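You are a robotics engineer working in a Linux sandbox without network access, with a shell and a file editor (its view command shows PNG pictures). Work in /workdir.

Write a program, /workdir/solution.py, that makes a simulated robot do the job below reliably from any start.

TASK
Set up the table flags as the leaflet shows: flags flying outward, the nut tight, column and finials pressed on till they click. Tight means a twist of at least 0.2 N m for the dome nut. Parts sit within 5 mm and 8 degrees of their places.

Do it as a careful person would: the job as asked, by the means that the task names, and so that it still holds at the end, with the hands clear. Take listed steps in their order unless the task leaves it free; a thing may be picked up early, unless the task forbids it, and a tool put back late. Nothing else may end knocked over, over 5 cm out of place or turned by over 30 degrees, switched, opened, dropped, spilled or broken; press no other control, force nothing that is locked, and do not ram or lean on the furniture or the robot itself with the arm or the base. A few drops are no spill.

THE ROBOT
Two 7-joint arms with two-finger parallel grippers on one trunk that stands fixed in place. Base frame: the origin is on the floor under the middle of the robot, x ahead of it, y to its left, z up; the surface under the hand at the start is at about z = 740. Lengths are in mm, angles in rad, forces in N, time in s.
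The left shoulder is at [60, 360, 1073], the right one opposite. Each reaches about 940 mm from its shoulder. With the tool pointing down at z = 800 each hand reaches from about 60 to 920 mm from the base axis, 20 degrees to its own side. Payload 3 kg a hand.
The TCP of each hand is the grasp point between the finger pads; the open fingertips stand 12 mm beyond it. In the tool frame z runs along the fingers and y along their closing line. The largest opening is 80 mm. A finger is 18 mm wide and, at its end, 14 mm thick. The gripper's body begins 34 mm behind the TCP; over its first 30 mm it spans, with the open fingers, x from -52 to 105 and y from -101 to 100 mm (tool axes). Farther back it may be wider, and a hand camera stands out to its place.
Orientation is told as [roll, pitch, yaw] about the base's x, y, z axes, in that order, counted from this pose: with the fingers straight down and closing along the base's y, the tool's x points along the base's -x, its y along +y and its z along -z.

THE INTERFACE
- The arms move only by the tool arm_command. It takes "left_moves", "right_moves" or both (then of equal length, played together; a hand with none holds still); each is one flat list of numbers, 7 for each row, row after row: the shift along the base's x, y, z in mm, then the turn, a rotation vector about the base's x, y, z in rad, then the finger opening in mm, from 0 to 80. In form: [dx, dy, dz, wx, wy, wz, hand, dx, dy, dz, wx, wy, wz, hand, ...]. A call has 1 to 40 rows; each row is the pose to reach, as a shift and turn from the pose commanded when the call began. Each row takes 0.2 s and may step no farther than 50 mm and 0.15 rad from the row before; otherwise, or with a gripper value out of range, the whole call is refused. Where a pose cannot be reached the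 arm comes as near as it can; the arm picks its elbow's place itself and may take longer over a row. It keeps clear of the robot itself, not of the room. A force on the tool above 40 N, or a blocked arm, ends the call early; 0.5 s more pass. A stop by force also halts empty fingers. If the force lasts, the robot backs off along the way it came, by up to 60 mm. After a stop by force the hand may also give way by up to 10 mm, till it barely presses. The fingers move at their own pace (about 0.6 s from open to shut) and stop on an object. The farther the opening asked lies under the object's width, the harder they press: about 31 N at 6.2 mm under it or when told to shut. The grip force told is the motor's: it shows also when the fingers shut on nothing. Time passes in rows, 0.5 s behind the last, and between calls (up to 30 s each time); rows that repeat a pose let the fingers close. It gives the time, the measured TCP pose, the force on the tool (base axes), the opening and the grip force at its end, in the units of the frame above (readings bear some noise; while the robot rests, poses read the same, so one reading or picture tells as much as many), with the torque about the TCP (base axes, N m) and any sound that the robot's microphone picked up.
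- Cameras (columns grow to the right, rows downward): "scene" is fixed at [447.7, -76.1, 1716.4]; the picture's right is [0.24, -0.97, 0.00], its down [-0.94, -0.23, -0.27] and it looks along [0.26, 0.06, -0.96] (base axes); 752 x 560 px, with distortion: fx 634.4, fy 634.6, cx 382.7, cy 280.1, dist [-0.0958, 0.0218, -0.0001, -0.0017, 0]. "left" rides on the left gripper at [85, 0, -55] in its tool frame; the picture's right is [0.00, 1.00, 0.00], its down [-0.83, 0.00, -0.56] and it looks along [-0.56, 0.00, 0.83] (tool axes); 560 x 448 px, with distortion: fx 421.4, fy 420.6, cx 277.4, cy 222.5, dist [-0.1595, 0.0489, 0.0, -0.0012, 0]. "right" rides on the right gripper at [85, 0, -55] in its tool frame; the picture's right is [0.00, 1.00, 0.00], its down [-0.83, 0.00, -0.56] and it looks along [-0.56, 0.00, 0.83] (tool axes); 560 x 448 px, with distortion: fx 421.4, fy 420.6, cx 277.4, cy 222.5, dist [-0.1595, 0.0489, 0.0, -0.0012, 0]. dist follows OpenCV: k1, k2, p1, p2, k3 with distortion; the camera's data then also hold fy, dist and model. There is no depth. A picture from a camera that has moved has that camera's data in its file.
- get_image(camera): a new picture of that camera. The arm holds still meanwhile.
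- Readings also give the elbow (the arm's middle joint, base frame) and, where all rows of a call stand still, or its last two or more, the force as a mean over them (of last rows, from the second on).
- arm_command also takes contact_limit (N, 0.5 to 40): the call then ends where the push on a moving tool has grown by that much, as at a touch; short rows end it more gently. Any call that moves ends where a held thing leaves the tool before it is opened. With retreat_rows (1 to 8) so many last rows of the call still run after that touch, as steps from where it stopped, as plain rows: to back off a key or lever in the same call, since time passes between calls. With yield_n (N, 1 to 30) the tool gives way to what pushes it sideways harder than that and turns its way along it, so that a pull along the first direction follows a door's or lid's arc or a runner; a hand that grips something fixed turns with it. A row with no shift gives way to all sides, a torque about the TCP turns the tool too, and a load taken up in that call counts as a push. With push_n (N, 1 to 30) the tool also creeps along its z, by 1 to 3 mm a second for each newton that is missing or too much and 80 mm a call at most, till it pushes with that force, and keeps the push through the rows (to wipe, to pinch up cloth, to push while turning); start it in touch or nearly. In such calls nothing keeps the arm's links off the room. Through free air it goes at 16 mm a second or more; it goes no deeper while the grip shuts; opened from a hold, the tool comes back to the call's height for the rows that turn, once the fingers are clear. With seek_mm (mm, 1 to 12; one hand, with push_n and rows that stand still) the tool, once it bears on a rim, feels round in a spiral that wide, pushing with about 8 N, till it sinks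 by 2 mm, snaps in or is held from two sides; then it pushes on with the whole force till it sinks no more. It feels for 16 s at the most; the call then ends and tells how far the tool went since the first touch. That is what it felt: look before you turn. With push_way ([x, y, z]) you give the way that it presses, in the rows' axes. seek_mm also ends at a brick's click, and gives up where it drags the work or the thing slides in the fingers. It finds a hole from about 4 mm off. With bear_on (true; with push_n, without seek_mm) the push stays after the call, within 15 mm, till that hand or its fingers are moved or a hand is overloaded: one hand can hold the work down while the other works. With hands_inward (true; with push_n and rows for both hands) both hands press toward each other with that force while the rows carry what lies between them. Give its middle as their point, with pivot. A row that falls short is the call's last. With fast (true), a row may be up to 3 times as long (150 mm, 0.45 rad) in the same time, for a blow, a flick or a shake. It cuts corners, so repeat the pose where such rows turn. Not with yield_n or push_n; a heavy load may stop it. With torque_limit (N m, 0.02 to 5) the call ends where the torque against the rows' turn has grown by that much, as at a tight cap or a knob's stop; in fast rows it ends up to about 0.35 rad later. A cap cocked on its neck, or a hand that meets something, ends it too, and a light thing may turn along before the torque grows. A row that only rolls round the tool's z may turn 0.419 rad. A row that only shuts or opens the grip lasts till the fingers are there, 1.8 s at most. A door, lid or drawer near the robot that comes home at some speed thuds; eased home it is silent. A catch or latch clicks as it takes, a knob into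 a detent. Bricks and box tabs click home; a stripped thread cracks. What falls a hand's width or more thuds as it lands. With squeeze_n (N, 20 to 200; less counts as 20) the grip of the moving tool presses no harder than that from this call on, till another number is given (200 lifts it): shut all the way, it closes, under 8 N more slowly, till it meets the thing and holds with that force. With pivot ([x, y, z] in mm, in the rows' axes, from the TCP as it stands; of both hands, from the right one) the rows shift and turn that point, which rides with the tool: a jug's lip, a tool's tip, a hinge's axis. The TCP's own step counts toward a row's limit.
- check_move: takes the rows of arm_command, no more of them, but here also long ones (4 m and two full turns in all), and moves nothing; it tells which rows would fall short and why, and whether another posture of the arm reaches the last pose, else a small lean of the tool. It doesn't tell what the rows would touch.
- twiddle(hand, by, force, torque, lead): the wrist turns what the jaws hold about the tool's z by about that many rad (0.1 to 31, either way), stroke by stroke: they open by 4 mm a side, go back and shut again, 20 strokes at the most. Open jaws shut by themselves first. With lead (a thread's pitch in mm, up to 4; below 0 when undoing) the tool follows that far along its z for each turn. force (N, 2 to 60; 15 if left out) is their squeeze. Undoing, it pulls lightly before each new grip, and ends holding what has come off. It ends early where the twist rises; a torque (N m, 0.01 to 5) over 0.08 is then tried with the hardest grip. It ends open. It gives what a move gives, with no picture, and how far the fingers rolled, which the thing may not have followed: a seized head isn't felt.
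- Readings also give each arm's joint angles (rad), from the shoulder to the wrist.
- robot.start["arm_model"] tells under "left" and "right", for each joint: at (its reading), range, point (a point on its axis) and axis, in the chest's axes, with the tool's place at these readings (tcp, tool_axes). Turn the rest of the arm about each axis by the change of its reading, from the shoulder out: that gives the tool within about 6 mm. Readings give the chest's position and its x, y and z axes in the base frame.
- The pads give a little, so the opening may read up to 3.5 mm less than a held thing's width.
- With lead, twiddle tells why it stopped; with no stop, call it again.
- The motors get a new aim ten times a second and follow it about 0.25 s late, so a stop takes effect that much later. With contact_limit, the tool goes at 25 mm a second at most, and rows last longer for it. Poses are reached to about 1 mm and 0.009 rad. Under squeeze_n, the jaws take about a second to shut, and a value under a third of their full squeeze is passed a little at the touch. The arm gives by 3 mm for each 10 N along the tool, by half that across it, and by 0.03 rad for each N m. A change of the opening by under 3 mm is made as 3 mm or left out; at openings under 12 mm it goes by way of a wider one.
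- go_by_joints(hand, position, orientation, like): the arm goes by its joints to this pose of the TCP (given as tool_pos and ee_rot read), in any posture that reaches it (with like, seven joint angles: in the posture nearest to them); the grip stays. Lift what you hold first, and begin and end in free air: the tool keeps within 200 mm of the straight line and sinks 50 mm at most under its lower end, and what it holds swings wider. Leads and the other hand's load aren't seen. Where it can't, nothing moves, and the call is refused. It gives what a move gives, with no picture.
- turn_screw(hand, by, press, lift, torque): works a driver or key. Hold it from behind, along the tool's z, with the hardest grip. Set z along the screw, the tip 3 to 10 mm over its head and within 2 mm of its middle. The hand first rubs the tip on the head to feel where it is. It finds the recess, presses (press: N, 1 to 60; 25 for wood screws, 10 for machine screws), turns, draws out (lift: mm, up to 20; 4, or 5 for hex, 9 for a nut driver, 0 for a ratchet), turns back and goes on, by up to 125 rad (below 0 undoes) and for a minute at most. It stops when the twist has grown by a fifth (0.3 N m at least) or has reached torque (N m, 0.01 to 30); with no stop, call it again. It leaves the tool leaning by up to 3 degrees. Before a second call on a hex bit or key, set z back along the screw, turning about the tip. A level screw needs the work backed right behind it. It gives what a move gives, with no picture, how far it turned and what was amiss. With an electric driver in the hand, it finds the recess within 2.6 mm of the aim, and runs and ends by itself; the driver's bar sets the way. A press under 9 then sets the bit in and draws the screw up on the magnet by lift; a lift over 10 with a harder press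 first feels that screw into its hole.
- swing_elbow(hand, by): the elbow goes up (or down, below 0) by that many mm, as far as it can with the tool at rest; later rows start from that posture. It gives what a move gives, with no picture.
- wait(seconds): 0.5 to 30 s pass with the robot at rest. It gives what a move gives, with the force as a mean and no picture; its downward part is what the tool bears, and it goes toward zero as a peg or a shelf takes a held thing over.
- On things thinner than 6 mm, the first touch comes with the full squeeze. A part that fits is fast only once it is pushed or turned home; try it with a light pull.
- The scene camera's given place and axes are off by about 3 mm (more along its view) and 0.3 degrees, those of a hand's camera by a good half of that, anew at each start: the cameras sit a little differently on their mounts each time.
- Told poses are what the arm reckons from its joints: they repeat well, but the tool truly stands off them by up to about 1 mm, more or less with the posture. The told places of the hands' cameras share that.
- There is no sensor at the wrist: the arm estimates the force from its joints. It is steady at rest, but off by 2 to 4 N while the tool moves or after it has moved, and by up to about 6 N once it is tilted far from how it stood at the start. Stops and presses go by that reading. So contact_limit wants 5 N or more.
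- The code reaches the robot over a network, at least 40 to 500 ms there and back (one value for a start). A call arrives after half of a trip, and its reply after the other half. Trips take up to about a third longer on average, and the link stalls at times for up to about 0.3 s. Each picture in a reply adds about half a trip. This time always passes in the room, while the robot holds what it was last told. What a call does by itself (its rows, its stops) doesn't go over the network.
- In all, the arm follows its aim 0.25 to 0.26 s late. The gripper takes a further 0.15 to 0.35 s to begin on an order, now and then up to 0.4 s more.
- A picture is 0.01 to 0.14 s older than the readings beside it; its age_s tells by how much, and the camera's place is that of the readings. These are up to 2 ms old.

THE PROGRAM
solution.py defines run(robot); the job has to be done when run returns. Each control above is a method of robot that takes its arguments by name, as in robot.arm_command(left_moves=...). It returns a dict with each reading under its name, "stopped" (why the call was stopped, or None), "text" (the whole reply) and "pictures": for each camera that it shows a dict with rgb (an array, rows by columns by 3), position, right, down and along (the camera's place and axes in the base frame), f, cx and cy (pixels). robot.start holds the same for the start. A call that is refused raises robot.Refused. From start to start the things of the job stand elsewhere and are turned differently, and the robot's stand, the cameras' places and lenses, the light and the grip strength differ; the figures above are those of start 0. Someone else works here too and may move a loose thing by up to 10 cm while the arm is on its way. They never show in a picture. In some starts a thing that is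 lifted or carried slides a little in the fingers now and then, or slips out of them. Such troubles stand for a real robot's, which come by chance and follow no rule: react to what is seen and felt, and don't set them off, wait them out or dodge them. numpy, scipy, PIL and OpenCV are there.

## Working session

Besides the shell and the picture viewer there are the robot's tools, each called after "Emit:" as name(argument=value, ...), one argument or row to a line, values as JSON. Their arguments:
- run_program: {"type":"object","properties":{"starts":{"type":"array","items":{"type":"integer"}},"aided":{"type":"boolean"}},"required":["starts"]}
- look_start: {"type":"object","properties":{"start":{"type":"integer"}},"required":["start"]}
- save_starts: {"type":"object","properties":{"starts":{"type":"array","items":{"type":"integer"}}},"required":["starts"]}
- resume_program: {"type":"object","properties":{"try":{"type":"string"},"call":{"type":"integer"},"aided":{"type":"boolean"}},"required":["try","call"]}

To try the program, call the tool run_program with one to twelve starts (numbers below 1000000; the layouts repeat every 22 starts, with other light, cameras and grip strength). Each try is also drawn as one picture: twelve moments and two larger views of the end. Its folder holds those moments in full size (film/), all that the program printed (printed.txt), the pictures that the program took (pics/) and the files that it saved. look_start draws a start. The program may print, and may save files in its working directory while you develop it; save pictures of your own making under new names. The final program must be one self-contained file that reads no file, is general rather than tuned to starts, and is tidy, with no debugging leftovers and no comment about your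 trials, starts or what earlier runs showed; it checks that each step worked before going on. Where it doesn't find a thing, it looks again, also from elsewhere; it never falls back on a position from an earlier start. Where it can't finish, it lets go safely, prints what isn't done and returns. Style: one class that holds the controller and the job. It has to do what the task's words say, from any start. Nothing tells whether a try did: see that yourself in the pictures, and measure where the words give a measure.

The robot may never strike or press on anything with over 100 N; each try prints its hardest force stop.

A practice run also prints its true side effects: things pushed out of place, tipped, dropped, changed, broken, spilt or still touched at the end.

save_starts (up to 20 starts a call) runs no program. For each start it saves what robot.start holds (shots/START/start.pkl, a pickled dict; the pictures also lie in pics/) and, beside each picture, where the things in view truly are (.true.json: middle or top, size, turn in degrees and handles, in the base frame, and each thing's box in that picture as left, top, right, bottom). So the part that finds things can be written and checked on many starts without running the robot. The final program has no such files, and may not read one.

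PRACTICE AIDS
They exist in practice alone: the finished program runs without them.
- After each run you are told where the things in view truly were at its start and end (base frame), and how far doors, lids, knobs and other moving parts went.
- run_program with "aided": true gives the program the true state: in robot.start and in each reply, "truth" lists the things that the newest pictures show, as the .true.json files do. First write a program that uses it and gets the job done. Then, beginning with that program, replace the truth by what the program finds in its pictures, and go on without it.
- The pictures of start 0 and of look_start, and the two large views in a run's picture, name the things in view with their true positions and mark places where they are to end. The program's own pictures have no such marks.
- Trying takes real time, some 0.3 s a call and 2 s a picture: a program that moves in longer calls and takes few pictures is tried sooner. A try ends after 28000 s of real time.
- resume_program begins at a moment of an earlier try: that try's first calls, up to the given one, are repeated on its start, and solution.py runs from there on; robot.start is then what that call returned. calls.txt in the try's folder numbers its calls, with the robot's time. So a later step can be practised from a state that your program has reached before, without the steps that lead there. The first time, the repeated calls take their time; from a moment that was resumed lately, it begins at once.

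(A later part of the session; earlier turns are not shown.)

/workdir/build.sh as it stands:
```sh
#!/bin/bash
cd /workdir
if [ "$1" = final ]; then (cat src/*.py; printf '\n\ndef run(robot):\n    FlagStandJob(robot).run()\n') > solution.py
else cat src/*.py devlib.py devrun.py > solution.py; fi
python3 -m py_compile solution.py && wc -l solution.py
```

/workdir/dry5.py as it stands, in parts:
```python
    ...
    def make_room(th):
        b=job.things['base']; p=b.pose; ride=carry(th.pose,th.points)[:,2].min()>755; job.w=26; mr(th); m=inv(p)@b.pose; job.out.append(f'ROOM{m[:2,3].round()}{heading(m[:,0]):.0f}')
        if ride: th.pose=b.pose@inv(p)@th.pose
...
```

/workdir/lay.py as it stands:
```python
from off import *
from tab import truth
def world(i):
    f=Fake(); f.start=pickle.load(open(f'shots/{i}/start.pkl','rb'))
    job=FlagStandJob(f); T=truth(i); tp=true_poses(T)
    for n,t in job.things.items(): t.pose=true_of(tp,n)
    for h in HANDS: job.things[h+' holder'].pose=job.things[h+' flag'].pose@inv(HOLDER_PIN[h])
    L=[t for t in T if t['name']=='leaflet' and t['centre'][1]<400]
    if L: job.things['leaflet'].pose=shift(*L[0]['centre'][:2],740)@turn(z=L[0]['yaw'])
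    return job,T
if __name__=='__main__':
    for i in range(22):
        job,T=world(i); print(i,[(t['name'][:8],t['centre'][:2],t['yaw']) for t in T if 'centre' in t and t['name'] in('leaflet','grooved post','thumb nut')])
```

```bash
cd /workdir && sed -n 276,384p src/g_job.py
```

```text
            plans = [self.plan(base, [site], [hand], grasps=[grasp]) for hand in HANDS for grasp in self.grasps(base)]
            for plan in sorted(filter(None, plans), key=lambda plan: plan.cost)[:4]:
                start, goal = (shift(z=self.lift_out(base)) @ pose @ plan.grasp for pose in (base.pose, site))
                path = self.route(plan.hand, start, goal, 10, self.obstacles([base]), (base.boxes, inv(plan.grasp)), LOW)
                if path:
                    ways = [self.way(plan.hand, a, b)[0] for a, b in zip([start] + path, path)]
                    plan.swept = np.concatenate([carry(at(share) @ inv(plan.grasp), base.points[::3])
                                                 for at in ways for share in np.linspace(0, 1, 12)])
                    return plan
        return None

    def place_base(self):
        """Takes the base one stage nearer to its site, or a small part out of its way."""
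        base, small = self.things["base"], self.small_parts()
        turned = turn(z=heading(base.pose[:, 0]))
        stops = [self.site] + [shift(x, self.site[1, 3], TABLE) @ turned for x in (710, 670, 630) if x < base.pose[0, 3] - 20]
        for stop in stops:
            plan = self.base_way(stop)
            if plan:
                self.pick(base, plan)
                self.put_down(plan.hand, base, stop, LOW)
                return
            plan = self.base_way(stop, small)
            if plan:
                nearest = min(small, key=lambda t: cdist(carry(t.pose, t.points[::9])[:, :2], plan.swept[:, :2]).min())
                self.set_aside(nearest, [plan.swept, carry(self.site, base.points)])
                return
        raise Mishap("the base cannot be moved")

    def plan_room(self, thing, bound):
        """A plan to carry the stand to where a part can be fetched at a cost under the bound, or None."""
        base = self.things["base"]
        if not self.things["column"].fitted or base.moves > 4:
            return None
        stand = self.riders(base)
        if carry(thing.pose, thing.points)[:, 2].min() > TABLE + 15:
            stand.append(thing)
        others, own = self.obstacles(stand), np.concatenate([carry(t.pose, t.points) for t in stand])
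        handle = base.pose @ STAND_HANDLE
        own = own[own[:, 2] > handle[2, 3] + 7]

        def room(move):
            return min(self.least_gap(t.boxes, move @ t.pose, others) for t in stand)

        def effort(hand, tool, moves):
            return max(self.strain(hand, move @ raised) + np.interp(
                self.clearance(hand, move @ raised, NUT_OPENING, np.r_[others, carry(move, own)]), (1, 10), (20, 0), np.inf)
                for move, raised in product(moves, [shift(z=z) @ tool for z in range(0, 240, 40)]))

        grips = [(hand, handle @ turn(z=yaw) @ DOWN) for hand, yaw in product(HANDS, range(0, 360, 5))]
        grips = [grip for grip in grips if effort(*grip, [SAME]) < np.inf]
        best, least = Record(cost=np.inf), min(room(SAME) - 1, 5)
        for six in sorted(grid(x=(120, 30), y=(90, 30), rz=(60, 15)), key=norm)[1:]:
            cost, moves = norm(six) / 8, handle @ motion(np.linspace(six, 0, 10)) @ inv(handle)
            if cost > best.cost - 20:
                break
            if self.inland(carry(moves[0] @ base.pose, base.points)).min() < 0 or any(room(m) < least for m in moves):
                continue
            with self.imagining():
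                for part in stand:
                    part.pose = moves[0] @ part.pose
                fetching = self.fetching_cost(thing)
                cost += fetching if fetching < bound else np.inf
                if cost < best.cost:
                    carrying, grip = min([(effort(*g, moves[::3]), g) for g in grips], key=first, default=(np.inf, None))
                    cost += carrying + min(self.rehearse(base.pose), 80) / 2
                if cost < best.cost:
                    best = Record(cost=cost, hand=grip[0], grasp=inv(base.pose) @ moves[0] @ grip[1], target=base.pose)
        return best if best.cost < np.inf else None

    def move_stand(self, plan):
        """Carries the stand by the top of its column, as planned."""
        base, hand, clear = self.things["base"], plan.hand, shift(z=210)
        base.moves += 1
        self.travel(hand, clear @ base.pose @ plan.grasp, opening=NUT_OPENING)
        self.align_arm(hand)
        try:
            for height in (110, 30, 0):
                if not self.refresh(base, [self.photograph(hand)]) \
                        or self.feel(hand, shift(z=height) @ base.pose @ plan.grasp, 7, 4):
                    raise Mishap("the hand does not get down to the column")
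            self.set_fingers(hand, 0)
            self.held[hand], base.grip = base, inv(self.tool[hand]) @ base.pose
            for pose in (base.pose, plan.target):
                if self.feel(hand, shift(z=self.lift_out(base)) @ pose @ inv(base.grip), 20, 3):
                    break
            self.feel(hand, shift(z=-17) @ self.tool[hand], 12, 1.5)
            self.ease_off(hand, UP, 0)
        finally:
            self.let_go(hand, NUT_OPENING, clear @ self.tool[hand])
        self.survey()

    def fetching_cost(self, thing):
        """How hard it is to get hold of a part where it is now."""
        best, points = np.inf, self.obstacles([thing])
        sources = [thing.pose @ spin for spin in self.spins(thing)]
        for (cost, grasp), hand in product(self.rough_grasps(thing), HANDS):
            best = cost + self.easiest(hand, thing, sources, grasp, points, self.lift_out(thing), best - cost)[0]
        return best

    def fetching_costs_later(self, thing):
        """How hard that will be before each of the steps to come, up to the part's own."""
        costs = []
        for steps in range(sum(t.fitted for t in self.known()), STEPS.index(thing.name) + 1):
            with self.imagining(steps):
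                costs.append(self.fetching_cost(thing))
        return costs

    def awkward_part(self):
```

```bash
cd /workdir && cat src/a_head.py src/e_move.py
```

```text
"""Sets up the table flag stand as its leaflet shows.

Lengths are in mm, angles in degrees unless a name says otherwise, and poses are 4x4 matrices
in the robot's base frame. Things are found by fitting their shapes to the edges in pictures.
"""
from collections import Counter
from contextlib import contextmanager
from functools import partial
from itertools import product
from types import SimpleNamespace as Record

import cv2
import numpy as np
from numpy.linalg import inv, norm
from scipy.spatial import KDTree
from scipy.spatial.distance import cdist
from scipy.spatial.transform import Rotation

TABLE = 740.0
HANDS = ("left", "right")
SIDE = {"left": 1, "right": -1}
OTHER = {"left": "right", "right": "left"}
UP = np.array([0.0, 0.0, 1.0])
SAME = np.eye(4)


def shift(x=0.0, y=0.0, z=0.0):
    pose = np.eye(4)
    pose[:3, 3] = x, y, z
    return pose


def turn(x=0.0, y=0.0, z=0.0):
    """The turn by a rotation vector."""
    return motion([0, 0, 0, x, y, z])


def motion(six):
    """Poses from rows of a shift and a rotation vector."""
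    six = np.asarray(six, float)
    pose = np.tile(SAME, six.shape[:-1] + (1, 1))
    pose[..., :3, :3] = Rotation.from_rotvec(six[..., 3:], degrees=True).as_matrix()
    pose[..., :3, 3] = six[..., :3]
    return pose


def rotation_vector(pose):
    return Rotation.from_matrix(pose[..., :3, :3]).as_rotvec(degrees=True)


def carry(pose, points):
    """The points as moved by a pose, or by each of a stack of poses."""
    if pose.ndim == 3:
        return points @ pose[:, :3, :3].transpose(0, 2, 1) + pose[:, None, :3, 3]
    return np.asarray(points, float) @ pose[:3, :3].T + pose[:3, 3]


def first(items):
    return items[0]


def best_of(found):
    """The best of some scores and poses."""
    return max(found, key=first, default=(0, None))


def heading(vector):
    return np.degrees(np.arctan2(vector[1], vector[0]))


def wrap(angle):
    return (angle + 180) % 360 - 180


def unit(vectors):
    return vectors / np.maximum(norm(vectors, axis=-1, keepdims=True), 1e-9)


def spread(points, count):
    """So many of the points, far apart."""
    chosen, gaps = [], norm(points - points.mean(0), axis=1)
    for _ in range(int(count)):
        chosen.append(points[gaps.argmax()])
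        gaps = np.minimum(gaps, norm(points - chosen[-1], axis=1))
    return np.array(chosen)


def grid(**spans):
    """All small motions with the named coordinates within (reach, step)."""
    axes = []
    for name in ("x", "y", "z", "rx", "ry", "rz"):
        reach, step = spans.get(name, (0, 1))
        axes.append(np.arange(-round(reach / step), round(reach / step) + 1) * float(step))
    return np.stack(np.meshgrid(*axes, indexing="ij"), -1).reshape(-1, 6)


# The hand: the tool pointing down, the camera's mount, and the straight edges of an open pad.
DOWN = turn(y=180)
MOUNT = shift(85, 0, -55) @ turn(y=-34.216) @ turn(z=90)
PAD_EDGES = np.array([[[9, 42, 9.39], [9, 48, 9.55]], [[9, 49.28, 8.5], [9, 49.36, -4]],
                      [[7, 48.34, -5.5], [-7, 48.33, -5.5]], [[-9, 47.5, -5.32], [-9, 42, -5.16]]])

# Boxes round the left hand (the right one is its mirror image) and balls round its wrist, in the tool's frame.
HAND_BOXES = np.array([[[-22, -104, -60], [22, 104, -34]], [[-32, -104, -100], [32, 104, -60]],
                       [[-52, -16, -66], [-20, 16, -34]], [[66, -18, -88], [112, 18, -40]],
                       [[20, -18, -100], [90, 18, -60]], [[-35, 0, -150], [35, 92, -100]],
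                       [[-20, -85, -126], [20, 0, -100]]], float)
WRIST_BALLS = np.array([[0, 0, z] for z in (-120, -150, -180, -210, -250)], float)
SHOULDER = {h: np.array([60.0, 360 * SIDE[h], 1073]) for h in HANDS}
UPPER_ARM, FOREARM, FOREARM_CRANK, WRIST_BACK, WRIST_ASIDE = 326.6, 392.8, 12.1, 207, 88
PARK = {h: shift(380, 360 * SIDE[h], 1090) @ DOWN for h in HANDS}
UNWIND = {h: shift(232) @ PARK[h] for h in HANDS}  # where the upper arm stands upright
UNWOUND = np.array([0, 0, 0, 2.02, 0, 1.12, 0])  # the joint angles there, in rad
SURVEY = ((510, 300, 10, 0), (510, 70, 10, 0), (790, 70, -27, 180), (790, 270, -27, 180))  # x, y, lean, yaw

# Pictures: the mix of channels in which edges are sought, the slope of a faint edge, and how a loose thing may move.
TONES = np.array([[0.33, 0.34, 0.33], [0.9, 0, -0.9], [0.5, -1, 0.5]], np.float32).T
FAINT = 0.3
ON_TABLE = (20, 20, 0.001, 0.001, 0.001, 20)

# The kit: where parts sit on the base, whose front is its -y side, and on the holders.
STEPS = ("column", "yoke", "nut", "left pole", "right pole", "left flag", "right flag", "left finial", "right finial",
         "sign")
BASE_SEATS = {"column": shift(0, 12, 18), "yoke": shift(0, 12, 63), "nut": shift(0, 12, 75), "sign": shift(0, -34, 18)}
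POLE_SEAT = shift(44.8, 0, 5.6) @ turn(y=12)  # on the yoke
COLLAR_TOP, POLE_SHOULDER = 100.0, 178.0
HOLDER_SOCKET = {h: shift(45 * SIDE[h], 48, 12) for h in HANDS}
HOLDER_PIN = {h: shift(50 * SIDE[h], -5, 12) @ turn(z=90 + 90 * SIDE[h]) for h in HANDS}
HOLDER_SLOT = shift(0, -52, 12)
CLICKING = ("column", "finial")
PERIOD = {"column": 90, "yoke": 180, "sign": 180, "nut": 1, "finial": 1, "pole": 1}

# How each kind of part is held and put in: where it is gripped, the opening on the way to it, how far above its seat
# it can first touch, and under which height it has gone in.
HANDLING = {"base": Record(spot=(0, 12, 26), opening=26),
            "column": Record(spot=(0, 0, 31.5), opening=36, mouth=14, home=7),
            "yoke": Record(spot=(0, 0, 8), opening=36, mouth=21, home=4),
            "nut": Record(spot=(0, 0, 8), opening=41, mouth=9, home=7.5),
            "pole": Record(spot=(0, 0, 160), opening=22, mouth=34, home=15),
            "flag": Record(spot=(0, 0, 60), opening=28, mouth=90, home=15),
            "finial": Record(spot=(0, 0, 9.5), opening=29, mouth=12, home=6),
            "sign": Record(spot=(0, 0, 35.5), opening=22, mouth=11, home=6)}
OTHER_SPOTS = {"yoke": [(1, shift(-16)), (1, shift(8))], "finial": [(4, shift(z=4.5))], "sign": [(8, shift(-31))]}
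TIP_SPOTS = {"column": [(shift(z=40), [0]), (shift(z=55), [0]), (shift(z=64.5), range(0, 90, 15))],
             "nut": [(shift(z=13), [0])],
             "yoke": [(POLE_SEAT @ shift(z=27), range(0, 360, 20))], "finial": [(shift(z=19), [0])]}
PLAY = {"yoke": Record(angle=1.7, spot=(50, 0, 35), opening=36, shut=15),
        "flag": Record(angle=4, spot=(42, 0, 75), opening=76, shut=4)}  # how a part is turned back into line
TRIALS = ((0, 0), (1.3, 0), (-1.3, 0), (0, 1.3), (0, -1.3), (0, 0), (2.7, 0), (-2.7, 0), (4.4, 0), (-4.4, 0),
          (1.5, 1.5), (-1.5, -1.5), (6.3, 0), (-6.3, 0))  # along and across the pads

# Fallen parts: the turns about x and z in which they come to rest, the flat one first; where they are gripped from the
# side, how far the fingertips reach past that spot, and the shifts of the spot that do for moving them about.
RESTS = {"column": [(90, 0), (0, 0)], "yoke": [(93, 0), (45, 0), (0, 0)], "nut": [(90, 0), (126, 0), (0, 0)],
         "finial": [(91, 0), (0, 0)], "pole": [(roll, 0) for roll in (92, 88, 99, 81, 108, 72)],
         "flag": [*product((90, -90), (-2, -20, 20)), *product((0, 30, -30, 55, -55), [0])],
         "sign": [(roll, 0) for roll in (90, 108, 72, 45, 0)]}
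LEANS = [(roll, 0) for roll in (22, 45, 67, 108, 153, 180)]
ACROSS, FACES = turn(y=-90), [turn(z=180) @ turn(x=a) for a in (90, -90)]
SKEWS = (-45, -25, 25, 45)
LYING = {"column": Record(spots=[shift(z=9) @ ACROSS], reach=7, shifts=(-12, 15, 38), skews=(*SKEWS, 90)),
         "yoke": Record(spots=[POLE_SEAT @ shift(z=18) @ turn(z=a) @ ACROSS for a in (90, -90)], reach=6.5, shifts=[16],
                        skews=[90]),
         "nut": Record(spots=[shift(z=-4) @ ACROSS], reach=8, shifts=(10, 20), skews=(-25, 25, 90)),
         "pole": Record(spots=[shift(z=94) @ ACROSS], reach=5.3, shifts=(-75, -50, -25, 25, 50, 75), skews=SKEWS),
         "flag": Record(spots=[shift(70, 0, 37.5) @ face for face in FACES], reach=3, shifts=(-25, 35, 70), skews=()),
         "finial": Record(spots=[shift(z=-4) @ ACROSS], reach=5.5, shifts=(12, 24), skews=(*SKEWS, 90)),
         "sign": Record(spots=[turn(z=a) @ shift(36, 0, 18) @ face for a in (0, 180) for face in FACES], reach=2.7,
                        shifts=(36, 72), skews=SKEWS)}
THREAD = 2190  # the nut's turn from the top of its thread down
TWIST, LEAST_TWIST = 0.3, 0.25  # the N m that it is tightened with, the latter where the fingers slide round it
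STAND_HANDLE, NUT_OPENING = shift(0, 12, 88.5), 33.5  # where the whole stand is gripped, and what just clears the nut
BRUSH = -3  # the least gap to plan with, as the arm is a little slimmer than its boxes and balls
LOW, HIGH = TABLE + 64, 1300  # the tool stays under these heights, with the base and otherwise


class Mishap(Exception):
    """A step went wrong, and the table has to be looked at again."""


class FlagStandJob:
    """The controller of the two arms and the job that they do."""

    def __init__(self, robot):
        self.robot = robot
        self.opening = {h: 80.0 for h in HANDS}
        self.offset = {h: np.zeros(3) for h in HANDS}  # from told tool places to those of the cameras
        self.mount = {h: MOUNT for h in HANDS}
        self.held = {h: None for h in HANDS}
        self.tool, self.table_colour = {}, {}
        self.things = self.make_things()
        self.corner = None  # of the table, at the front right
        self.site = None  # where the base is to stand
        self.giver = None  # the hand that holds a part out to the other, with the points that it takes up
        self.balked = []  # poses of the tool in which a grip has failed
        self.turned, self.tight = 0, False  # the nut
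        self.sweeps = 0
        self.reading, self.heard, self.idle = None, "", 0.0
        self.note(robot.start)

    # ------------------------------------------------------------------- moving

    def set_tool(self, hand, tool):
        self.tool[hand] = tool
        if self.held[hand]:
            self.move_to(self.held[hand], tool @ self.held[hand].grip)

    def note(self, reply):
        """Takes in the readings of a reply."""
        self.reading = reply
        self.heard += "".join(line for line in reply["text"].splitlines() if line.startswith("heard"))
        for hand in HANDS:
            tool = shift(*reply[hand + "_tool_pos"] + self.offset[hand])
            tool[:3, :3] = Rotation.from_euler("xyz", reply[hand + "_ee_rot"]).as_matrix()
            self.set_tool(hand, tool @ DOWN)

    def send(self, hand, poses, **options):
        """Moves the tool through the poses, a row each, and tells whether something stopped it."""
        start = self.tool[hand]
        rows = [[*(pose - start)[:3, 3], *np.radians(rotation_vector(pose @ inv(start))), self.opening[hand]]
                for pose in poses]
        self.note(self.robot.arm_command(**{hand + "_moves": np.ravel(rows).tolist()}, **options))
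        thing = self.held[hand]
        if thing and (self.reading[hand + "_width"] < 2.5 or "left the tool" in str(self.reading["stopped"])):
            raise self.lose(thing, "slipped out of the fingers")
        return bool(self.reading["stopped"])

    def glide(self, hand, goal, pace=1.0):
        """Moves straight to a pose, easing in and out."""
        at, length, angle = self.way(hand, self.tool[hand], goal)
        rows = max(length / 28, angle / 4.8, np.sqrt(length) / 2) / pace
        legs = int(rows // 38) + 1
        eased = 0.5 - 0.5 * np.cos(np.linspace(0, np.pi, int(rows / legs) + 3)[1:])
        for leg in range(legs):
            drift = self.tool[hand] @ inv(at(leg / legs))
            if self.send(hand, [drift @ at((leg + share) / legs) for share in eased]):
                raise Mishap(f"the {hand} arm was stopped on its way")
        if norm((self.tool[hand] - goal)[:3, 3]) > 12:
            raise Mishap(f"the {hand} arm fell short")

    def feel(self, hand, goal, limit=7, step=2.0):
        """Moves slowly to a pose nearby, and tells whether it touched something on the way."""
        at, length, angle = self.way(hand, self.tool[hand], goal)
        rows = int(min(max(length / step, angle / 3), 39)) + 1
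        return self.send(hand, [at((i + 1) / rows) for i in range(rows)], contact_limit=limit)

    def set_fingers(self, hand, opening):
        if opening != self.opening[hand]:
            self.opening[hand] = opening
            self.send(hand, [self.tool[hand]] * 2)

    def travel(self, hand, goal, ceiling=HIGH, opening=None):
        """Takes the hand to a pose round all known things, after parking the other hand."""
        other = OTHER[hand]
        if goal is not PARK[hand] and not self.giver and norm((self.tool[other] - PARK[other])[:3, 3]) > 20:
            self.park(other)
        thing = self.held[hand]
        if opening is not None:
            self.set_fingers(hand, opening)
        route = partial(self.route, hand, self.tool[hand], goal, self.reading[hand + "_width"], self.obstacles([thing]),
                        thing and (thing.boxes, thing.grip), ceiling)
        path = (thing and route(inside=60)) or route()
        if path is None:
            raise Mishap(f"the {hand} arm has no free way")
        for pose in path:
            while (share := self.mind_forearm(hand, pose)) < 1:
                self.glide(hand, self.way(hand, self.tool[hand], pose)[0](share), 0.7)
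            self.glide(hand, pose, 0.7 if thing else 1)

    def park(self, hand):
        """Takes a hand out of the way, and its arm back to its first posture."""
        self.travel(hand, PARK[hand])
        if self.joints(hand)[1] > 0:
            self.glide(hand, UNWIND[hand])
            self.take_posture(hand, UNWOUND)
            self.glide(hand, PARK[hand])
        self.align_arm(hand)

    def joints(self, hand):
        return np.array(self.reading[hand + "_joint angles"])

    def take_posture(self, hand, joints):
        self.note(self.robot.go_by_joints(hand=hand, position=self.reading[hand + "_tool_pos"],
                                          orientation=self.reading[hand + "_ee_rot"], like=joints.tolist()))

    def align_arm(self, hand):
        """Swings the elbow, with the tool at rest, into the posture that the plans go by."""
        for _ in range(15):
            miss = np.radians(self.posture(hand, self.tool[hand]).roll) - self.joints(hand)[6]
            if abs(miss) < 0.015:
                return
            swing = np.linalg.svd(self.linkage(hand, self.joints(hand))[1])[2][6]
            self.take_posture(hand, self.joints(hand) + swing * np.clip(miss / swing[6], -0.3, 0.3))

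    def mind_forearm(self, hand, goal):
        """Aligns the arm if the way to a pose calls for that, and returns which share of the way is clear then."""
        if self.clear_share(hand, goal) > 1:
            return 1
        self.align_arm(hand)
        return self.clear_share(hand, goal)

    def withdraw(self, hand):
        """Takes a hand that points sideways back to its parking place."""
        self.glide(hand, self.tool[hand] @ shift(z=-60), 0.6)
        self.glide(hand, shift(*PARK[hand][:3, 3] - self.tool[hand][:3, 3]) @ self.tool[hand] @ shift(z=110))
        self.glide(hand, PARK[hand])
        self.park(hand)

    def push(self, hand, axis):
        """With what force the tool presses against the axis."""
        return np.dot(self.reading[hand + "_force"], axis)
```

```bash
cd /workdir && cat src/f_look.py; cat dry5.py; cat xdrop.py; cat ev.py; sed -n 45,70p devrun.py
```

```text
    # ------------------------------------------------------------------ keeping track

    def riders(self, thing):
        """The thing and all that stands on it."""
        return [thing] + [rider for t in self.known() if t.on is thing for rider in self.riders(t)]

    def move_to(self, thing, pose):
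        """Notes a new pose of a thing, and so of all that stands on it."""
        if thing.pose is not None:
            for rider in self.riders(thing)[1:]:
                rider.pose = pose @ inv(thing.pose) @ rider.pose
        thing.pose = pose

    def lose(self, thing, how):
        """Notes that a thing has to be looked for anew, and returns the mishap."""
        if self.holding(thing):
            self.held[self.holding(thing)] = thing.grip = None
        thing.lost_at, thing.moves = thing.pose, 0
        if thing.kind != "base":
            thing.pose, thing.on, thing.fitted = None, None, False
        return Mishap(f"the {thing.name} {how}")

    def seat(self, thing):
        """The part that a thing is put on, and its pose there."""
        hand, base = thing.name.split()[0], self.things["base"]
        if thing.kind == "pole":
            yoke = self.things["yoke"]
            flip = 180 * (yoke.pose[:3, 0] @ base.pose[:3, 0] * SIDE[hand] > 0)
            return yoke, yoke.pose @ turn(z=flip) @ POLE_SEAT
        if thing.kind in ("flag", "finial"):
            pole = self.things[hand + " pole"]
            outward = heading(-SIDE[hand] * base.pose[:3, 0] @ pole.pose[:3, :3])
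            return pole, pole.pose @ turn(z=outward) @ shift(z=COLLAR_TOP if thing.kind == "flag" else POLE_SHOULDER)
        return base, base.pose @ BASE_SEATS[thing.kind]

    def storage(self, thing):
        """The pose of a pole, a flag or the sign in the holder that it comes in."""
        hand = "left" if thing.kind == "sign" else thing.name.split()[0]
        places = {"pole": HOLDER_SOCKET[hand], "flag": HOLDER_PIN[hand], "sign": HOLDER_SLOT}
        return self.things[hand + " holder"].pose @ places[thing.kind]

    def due(self):
        """The part that is to be fitted next, or None."""
        return next((self.things[name] for name in STEPS if not self.things[name].fitted), None)

    def settle(self, thing, views, pose):
        """The score and the corrected pose of a thing that should be about there."""
        if thing.kind == "pole" and pose[2, 2] > 0.9:
            frame, near, freedom = pose @ shift(z=15), grid(rx=(4, 0.2), ry=(4, 0.2)), (0.7, 0.7, 0.001, 3, 3, 0.001)
        elif thing.kind == "flag" and pose[2, 2] > 0.9:
            frame, near, freedom = pose, grid(x=(4, 1), y=(4, 1), rz=(20, 1)), ON_TABLE
        else:
            frame, freedom = shift(*carry(pose, thing.middle)), ON_TABLE
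            swing = 0 if thing.period == 1 and pose[2, 2] > 0.9 else min(8, 200 / thing.radius)
            near = grid(x=(5, 0.7), y=(5, 0.7), rz=(swing, swing / 4 or 1))
        start = self.best_nearby(thing, pose, views, frame, near)[1] @ inv(pose)
        parts = [(thing, start @ pose)] + [(t, start @ pose @ inv(thing.pose) @ t.pose) for t in self.known()
                                           if t.on is thing and t.kind in ("column", "yoke")]
        pose = self.fit(parts, views, start @ frame, freedom) @ start @ pose
        return self.judge(thing, pose, views), pose

    def accept(self, thing, score, pose):
        """Notes the pose of a thing if its score is good enough, and tells whether it is."""
        thing.score = score
        if score > thing.enough:
            self.move_to(thing, pose)
            if self.holding(thing):
                thing.grip = inv(self.tool[self.holding(thing)]) @ pose
        return score > thing.enough

    def refresh(self, thing, views):
        """Corrects the pose of a thing, and tells whether the views show it."""
        return self.accept(thing, *self.settle(thing, views, thing.pose))

    def refit_grip(self, hand, thing, views):
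        """Measures how the held thing sits in the fingers, and tells whether it has slid."""
        tool, grasp = self.tool[hand], inv(thing.taken)
        views = [Record(**{**vars(view), "tool": tool, "pose": tool @ self.mount[hand]}) for view in views]
        firm = tool @ thing.taken
        frame = firm @ shift(*carry(grasp, [0, 0, 5.5])) @ turn(z=heading(grasp[:, 1]) - 90)
        swivel = 8 if thing.kind == "flag" else 0.01
        sag = np.clip(carry(inv(frame) @ firm, thing.middle)[0], -16, 16)
        sunk = frame @ shift(z=-8) @ turn(y=sag) @ inv(frame) @ firm
        score, slid = self.hunt(thing, sunk, views, frame, (0.8, 0.1, 10, 0.2, 10 + abs(sag) / 2, swivel), 3)
        firm = self.best_nearby(thing, firm, views, frame, grid(rz=(swivel, 0.3)))[1]
        firm = self.fit([(thing, firm)], views, frame, (0.3, 0.2, 0.3, 0.5, 0.5, 0.3)) @ firm
        thing.score = self.judge(thing, firm, views)
        has_slid = score > thing.score + 0.1
        thing.grip = inv(tool) @ (slid if has_slid else firm)
        if has_slid:
            thing.taken, thing.score = thing.grip, score
        self.set_tool(hand, tool)
        return has_slid

    def sweep(self):
        """Views of the whole table from both hands, each time from somewhat different places."""
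        views = []
        nearer, aside = ((0, 0), (40, -60), (0, 70))[self.sweeps % 3]
        self.sweeps += 1
        for hand in HANDS:
            taken = []
            for x, y, lean, yaw in SURVEY:
                place = shift(x + np.sign(lean) * nearer, (y + aside) * SIDE[hand], 1090)
                self.travel(hand, place @ turn(y=lean) @ turn(z=yaw) @ DOWN)
                self.set_fingers(hand, 80)
                taken.append(self.photograph(hand))
            if hand not in self.table_colour:
                self.calibrate(hand, taken)
            views += taken
        return views

    def level_camera(self, hand, views):
        """Finds the camera's tilt about the pads from how its views disagree about the base and the holders."""
        def landing(view, mount, point):
            """Where a point seen in the view comes to lie, at its height, with another mount."""
            eye = view.tool @ mount
            ray = carry(eye @ inv(view.pose), point) - eye[:3, 3]
            return (eye[:3, 3] + ray * (point[2] - eye[2, 3]) / ray[2])[:2]

        views, axes = [view for view in views if view.hand == hand], MOUNT[:3, :2]
        mounts = [self.mount[hand]] + [turn(*axis) @ self.mount[hand] for axis in axes.T]
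        rows = [np.c_[np.zeros(2), np.eye(2)]]
        for thing in (self.things[name] for name in ("base", "left holder", "right holder")):
            found = [(view, *self.settle(thing, [view], thing.pose))
                     for view in self.facing(thing, thing.pose, views, 0.6)]
            places = np.array([[landing(view, mount, carry(pose, [0, 0, 14])) for mount in mounts]
                               for view, score, pose in found if score > 0.4])
            if len(places):
                rows += [place.T for place in places - places.mean(0)]
        rows = np.concatenate(rows)
        tilt = np.linalg.lstsq(rows[:, 1:] - rows[:, :1], -rows[:, 0], rcond=None)[0]
        self.mount[hand] = turn(*axes @ tilt) @ self.mount[hand]
        for view in views:
            view.pose = view.tool @ self.mount[hand]

    def views_of(self, point, distance, but=()):
        """Up to two views of a point, each from another side, by the hand that holds something if there is one."""
        options, views = [], []
        for hand in [hand for hand in HANDS if self.held[hand]] or HANDS:
            load = self.held[hand]
            points = self.obstacles([load])
            for yaw, lean, farther in product(range(0, 360, 30), (-15, 0, 15, 30), (0, 60, 120)):
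                tool = turn(z=yaw) @ turn(y=lean) @ DOWN
                tool = shift(*point - carry(tool @ MOUNT, (distance + farther) * np.array([0, -0.12, 1]))) @ tool
                cost = self.strain(hand, tool) + abs(lean) / 20 + farther / 15
                cost += max(0, 50 - self.inland(tool[:3, 3])) / 5 if load else 0
                if cost < np.inf and self.clearance(hand, tool, 80, points, load and (load.boxes, load.grip)) > 15 \
                        and self.in_sight(Record(hand=hand, tool=tool, pose=tool @ MOUNT), point[None], [load, *but])[0]:
                    options.append((cost, hand, yaw, tool))
        while options and len(views) < 2:
            _, hand, yaw, tool = min(options, key=first)
            self.travel(hand, tool)
            if not self.held[hand]:
                self.set_fingers(hand, 80)
            views.append(self.photograph(hand))
            options = [option for option in options if option[1] == hand and abs(wrap(option[2] - yaw)) >= 90]
        return views

    def locate(self, thing, views):
        """Finds a thing anywhere in the views, standing as it came, and tells whether it did."""
        hand = thing.name.split()[0]
        guesses, found = [] if thing.pose is None else [thing.pose], []
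        if thing.kind in ("pole", "sign"):
            guesses.append(self.storage(thing))
        elif thing.kind == "leaflet":
            found = self.search(thing, views, around=shift(1200) @ turn(z=-90), reach=500, swing=35)
        elif thing.kind == "flag":
            found = self.search(thing, views, shift(z=12))
        elif thing.kind != "holder":
            found = self.search(thing, views)
        elif thing.pose is None:
            pin = self.things[hand + " flag"].pose
            guesses.append(self.best_nearby(thing, pin @ inv(HOLDER_PIN[hand]), views, pin, grid(rz=(30, 1)))[1])
        else:
            found = self.search(thing, views, around=thing.pose, reach=130, swing=30)
        return self.accept(thing, *best_of(found + [self.settle(thing, views, pose) for pose in guesses]))

    def find_again(self, thing, views):
        """Finds a lost part, on its seat or wherever and however it lies, and tells whether it did."""
        seated = self.settle(thing, views, self.seat(thing)[1]) if thing is self.due() else (0, None)
        found = self.search_fallen(thing, views, around=thing.lost_at, reach=200)
        if thing.kind in ("pole", "flag", "sign"):
            found.append(self.settle(thing, views, self.storage(thing)))
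        if best_of(found + [seated])[0] < 1.5 * thing.enough:
            found += self.search_fallen(thing, views)
        score, pose = best_of(found)
        if seated[0] > max(score, 1.5 * thing.enough):
            thing.on, thing.fitted = self.seat(thing)[0], thing.kind not in CLICKING
            return self.accept(thing, seated[0], seated[1] @ shift(z=0 if thing.fitted else 2))
        if pose is not None and (pose[2, 2] < 0.99 or thing.kind in TIP_SPOTS):
            thing.pose = pose
            close = self.views_of(carry(pose, thing.middle), 120 + thing.radius, [thing])
            thing.pose, views = None, close if len(close) > 1 else views + close
            found = self.search_fallen(thing, views, LEANS if thing.kind in TIP_SPOTS else (), [pose],
                                       around=pose @ shift(*thing.middle), reach=thing.radius)
            score, pose = best_of(found)
        if score and thing.period == 1:
            pose = pose @ turn(z=heading(pose[2]))
        return self.accept(thing, 1.3 * score, pose)

    def refresh_stand(self, views):
        """Corrects the poses of the fitted parts, from the bottom up."""
        for thing in (self.things[name] for name in STEPS):
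            if thing.fitted:
                thing.pose = self.seat(thing)[1]
                if thing.kind not in ("column", "nut"):
                    self.refresh(thing, views)

    def look_at_stand(self):
        """Looks at the base from close by, and corrects its pose and those of the parts on it."""
        base = self.things["base"]
        top = max(carry(t.pose, t.points)[:, 2].max() for t in self.riders(base)) - TABLE
        views = self.views_of(carry(base.pose, 0.45 * top * UP), 200 + 0.5 * top, self.riders(base))
        if not self.locate(base, views):
            raise self.lose(base, "is not to be seen")
        self.refresh_stand(views)

    def locate_all(self, kinds, views):
        """Locates the loose things of these kinds; parts that have gone are noted as lost."""
        for kind, thing in product(kinds, self.things.values()):
            if thing.kind != kind or thing.fitted or (kind in RESTS and thing.lost_at is not None):
                continue
            was_known = kind in RESTS and thing.pose is not None
            if was_known and self.refresh(thing, views) and thing.score > 1.6 * thing.enough:
                continue
            if was_known:
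                self.lose(thing, "is not where it was")
            elif not self.locate(thing, views) and (thing.pose is None or kind == "base"):
                raise Mishap(f"the {thing.name} is not to be seen")

    def survey(self):
        """Looks over the table and finds everything."""
        views = self.sweep()
        if self.site is None:
            self.measure_table(views)
            self.locate_all(("leaflet", "base", "flag", "holder"), views)
            for hand in HANDS:
                self.level_camera(hand, views)
        self.locate_all(("leaflet", "base"), views)
        self.refresh_stand(views)
        self.locate_all(("holder", "flag", "pole", "sign", "yoke", "finial", "nut", "column"), views)
        for thing in self.things.values():
            if thing.pose is not None or self.find_again(thing, views):
                thing.lost_at = None
from dry4 import *
# full recovery of drop cases
def one7(k):
    J.clear(); job,t=case(k); off.print=lambda *a:job.out.append('!!'+' '.join(map(str,a))); job.tight=job.things['nut'].fitted; t.taken=SAME; t0=time.process_time(); mr=job.make_room
    def make_room(th):
        b=job.things['base']; p=b.pose; ride=carry(th.pose,th.points)[:,2].min()>755; job.w=26; mr(th); m=inv(p)@b.pose; job.out.append(f'ROOM{m[:2,3].round()}{heading(m[:,0]):.0f}')
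        if ride: th.pose=b.pose@inv(p)@th.pose
    job.make_room=make_room; ok=False
    try:
        job.survey()
        for _ in range(40):
            if job.advance(): ok=True; break
    except Exception as e: job.out.append('FAIL '+(str(e) if isinstance(e,Mishap) else " ".join(traceback.format_exc().split())[-250:]))
    return ok,f"{k} {t.name} {time.process_time()-t0:.0f}s g{job.gap:.0f} "+' '.join(x.split('g-')[0].split('@')[0] for x in job.out if x[0] in 'RF!' or t.kind[:3] in x)[:300]
if __name__=='__main__':
    H=pickle.load(open('v/hard.pkl','rb'))
    for ok,r in Pool(2).imap(one7,eval(sys.argv[1])): print('ok ' if ok else 'BAD',r,flush=True)

# experiment: let go of chosen parts on the way
_send = Dev.send
def dropping(self, hand, poses, **o):
    t = self.held[hand]
    if not hasattr(self, 'drops'):
        self.rng = np.random.default_rng(int(self.robot.start['left_tool_pos'][0] * 10) + SEED); k = self.rng.permutation(KINDS)[:COUNT]
        self.drops = {(self.rng.choice(HANDS) + ' ' + n if n in ('pole', 'flag', 'finial') else n): self.rng.uniform(0, 1) ** 2 * 250 + 25 for n in k}; self.gone = Counter(); log('DROPS', self.drops)
    if t and t.name in self.drops and not o and len(poses) > 2:
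        last = self.tool[hand]
        for i, p in enumerate(poses):
            self.gone[t.name] += norm((p - last)[:3, 3]); last = p
            if self.gone[t.name] > self.drops[t.name]:
                del self.drops[t.name]; _send(self, hand, poses[:i + 1]); log('DROP', t.name, carry(t.pose, t.middle))
                self.robot.arm_command(**{hand + '_moves': [0] * 6 + [min(80, self.reading[hand + '_width'] + 20)]})
                return _send(self, hand, [self.tool[hand]] * 3)
    return _send(self, hand, poses, **o)
Dev.send = dropping
import sys,glob,re
for d in sorted(x for p in sys.argv[1:] for x in glob.glob('runs/'+p+'*')):
    out=[]; names=set()
    for l in open(d+'/log.txt'):
        m=re.search(r'\[(\d+) p(\d+) t\d+\] (\w+)\((.*)',l)
        if l.startswith('PRINT') and 'set up' not in l:
            out.append('\n  !'+l[6:70].strip()); names|=set(re.findall(r'(?:left |right )?(?:column|yoke|nut|pole|flag|finial|sign|base)',l))
        elif 'Error' in l: out.append(l.strip())
        elif m and any(n in m[4][:22] for n in names) or m and m[3] in('withdraw','lay_down','straighten','find_again','make_room'):
            if m[3]=='pick': out.append(f'pick@{m[1]}/p{m[2]} '+m[4].split(',')[0].split()[-1][:3]+re.search(r'plan(\(.*?\))',l)[1].replace('tilt ',''))
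            elif m[3]=='find_again': out.append('found '+re.sub(r'\s+',' ',l.split('->')[1]).replace('True ','').strip())
            elif m[3] in('make_room','put_down','withdraw','lay_down','straighten'): out.append(m[3])
    if out: print(d[5:],'; '.join(out)[:900])
    f = getattr(FlagStandJob, name)
    def g(self, *a, **k):
        head = f"[{self.robot.n} p{len(self.pics)} t{self.reading['time']:.0f}] {name}({', '.join(map(brief, a))})"
        if not after: log(head); self.tag = name + ' ' + ' '.join(brief(x) for x in a if isinstance(x, Record))
        t = time.process_time(); r = f(self, *a, **k); t = time.process_time() - t
        if after:
            h = a[0] if a and isinstance(a[0], str) and a[0] in HANDS else None
            log('   ', head, '->', brief(r), f'{t:.1f}s' if t > 1 else '', *self.errors([x for x in a if isinstance(x, Record) and hasattr(x, 'kind')] if name.startswith(('re','loc','find')) else []),
                *([self.reading[h + '_force'], self.reading[h + '_moment'][2], self.reading[h + '_width'], self.reading[h + '_gripper_force'], self.tool[h][:3, 3]] if h else []))
        return r
    setattr(Dev, name, g)
for n in 'sweep survey pick put_down set_aside install insert place_base screw_on let_go look_at_stand hold_out withdraw straighten lay_down tighten views_of make_room'.split():
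    if hasattr(FlagStandJob, n): traced(n, False)
for n in 'refresh refit_grip refit_seat locate find_again feel lower press roll line_up choose_site set_fingers'.split():
    if hasattr(FlagStandJob, n): traced(n, True)
def run(robot):
    job = Dev(Spy(robot))
    try: job.run()
    except Exception as e: log(traceback.format_exc()); print('FAILED', repr(e))
    finally:
        log('cpu', time.process_time()); pickle.dump(job.pics, open('pics.pkl', 'wb'))
```

```bash
cd /workdir && sed -i 's/views_of make_room/views_of move_stand take_hold/' devrun.py && sed -i "s/make_room/move_stand/g" ev.py && python3 - <<'E'
s=open('dry5.py').read()
s=s.replace("mr=job.make_room","mr=job.move_stand").replace("def make_room(th):","def make_room(plan):\n        th=t").replace("mr(th)","mr(plan)").replace("job.make_room=","job.move_stand=")
open('dry5.py','w').write(s)
E
export OMP_NUM_THREADS=1 OPENBLAS_NUM_THREADS=1 MALLOC_TRIM_THRESHOLD_=1000000000 MALLOC_MMAP_THRESHOLD_=1000000000
./build.sh && time python3 dry.py "[0,1]" 2>&1 | cut -c1-400 && time timeout 450 python3 dry5.py "H[:8]" 2>&1 | cut -c1-300
```

```text
2093 solution.py
0 10s gap7 in24 al15/1.8  bas:R2/0>710,-73,-90 sig:L18/10 OK
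1 10s gap24 in47 al13/1.1  bas:R4/0>710,-34,-90 OK
ok  11 left flag 28s g5 ROOM[ 36. -88.]30 lfla:L19/90>648,235 lfla:L2/90 lfla:R12/0g8.1 rfla:R17/20
ok  15 left finial 29s g7 ROOM[ 0. 30.]-0 lfin:L14/90>630,91 lfin:L10/80 lfin:R13/5g4.0 lfin:L7/0 rfin:R4/0
ok  34 left finial 26s g16 ROOM[27.  0.]-15 lfin:L9/80>630,44 lfin:R4/90 lfin:L21/0g2.0 rfin:R4/0
ok  51 left flag 16s g5 ROOM[120.  30.]0 lfla:L34/90>620,278 lfla:L2/90 lfla:R18/0g8.1 rfla:R7/0
ok  66 nut 179s g12 ROOM[-27.   0.]15 ROOM[ 52. -56.]-45 nut:L6/90>670,255 nut:L8/90 nut:R34/15 nut:L3/0
ok  76 left finial 81s g7 ROOM[-3. 30.]-15 lfin:L35/90>674,225 lfin:L0/90 lfin:R11/0g6.0 lfin:L9/20 rfin:R6/10
ok  77 left finial 210s g-1 ROOM[-82. -86.]45 lfin:L34/90>615,91 lfin:L1/90 lfin:R11/0g6.0 lfin:L4/0 rfin:L10/0 ROOM[50.  6.]-60
ok  92 left flag 17s g14 ROOM[ 54. -28.]-30 lfla:L13/90>545,158 lfla:R8/90 lfla:L16/0g6.5 rfla:R10/10
real	0m11.005s
user	0m21.062s
sys	0m0.088s

real	5m48.455s
user	9m47.538s
sys	0m0.131s
```

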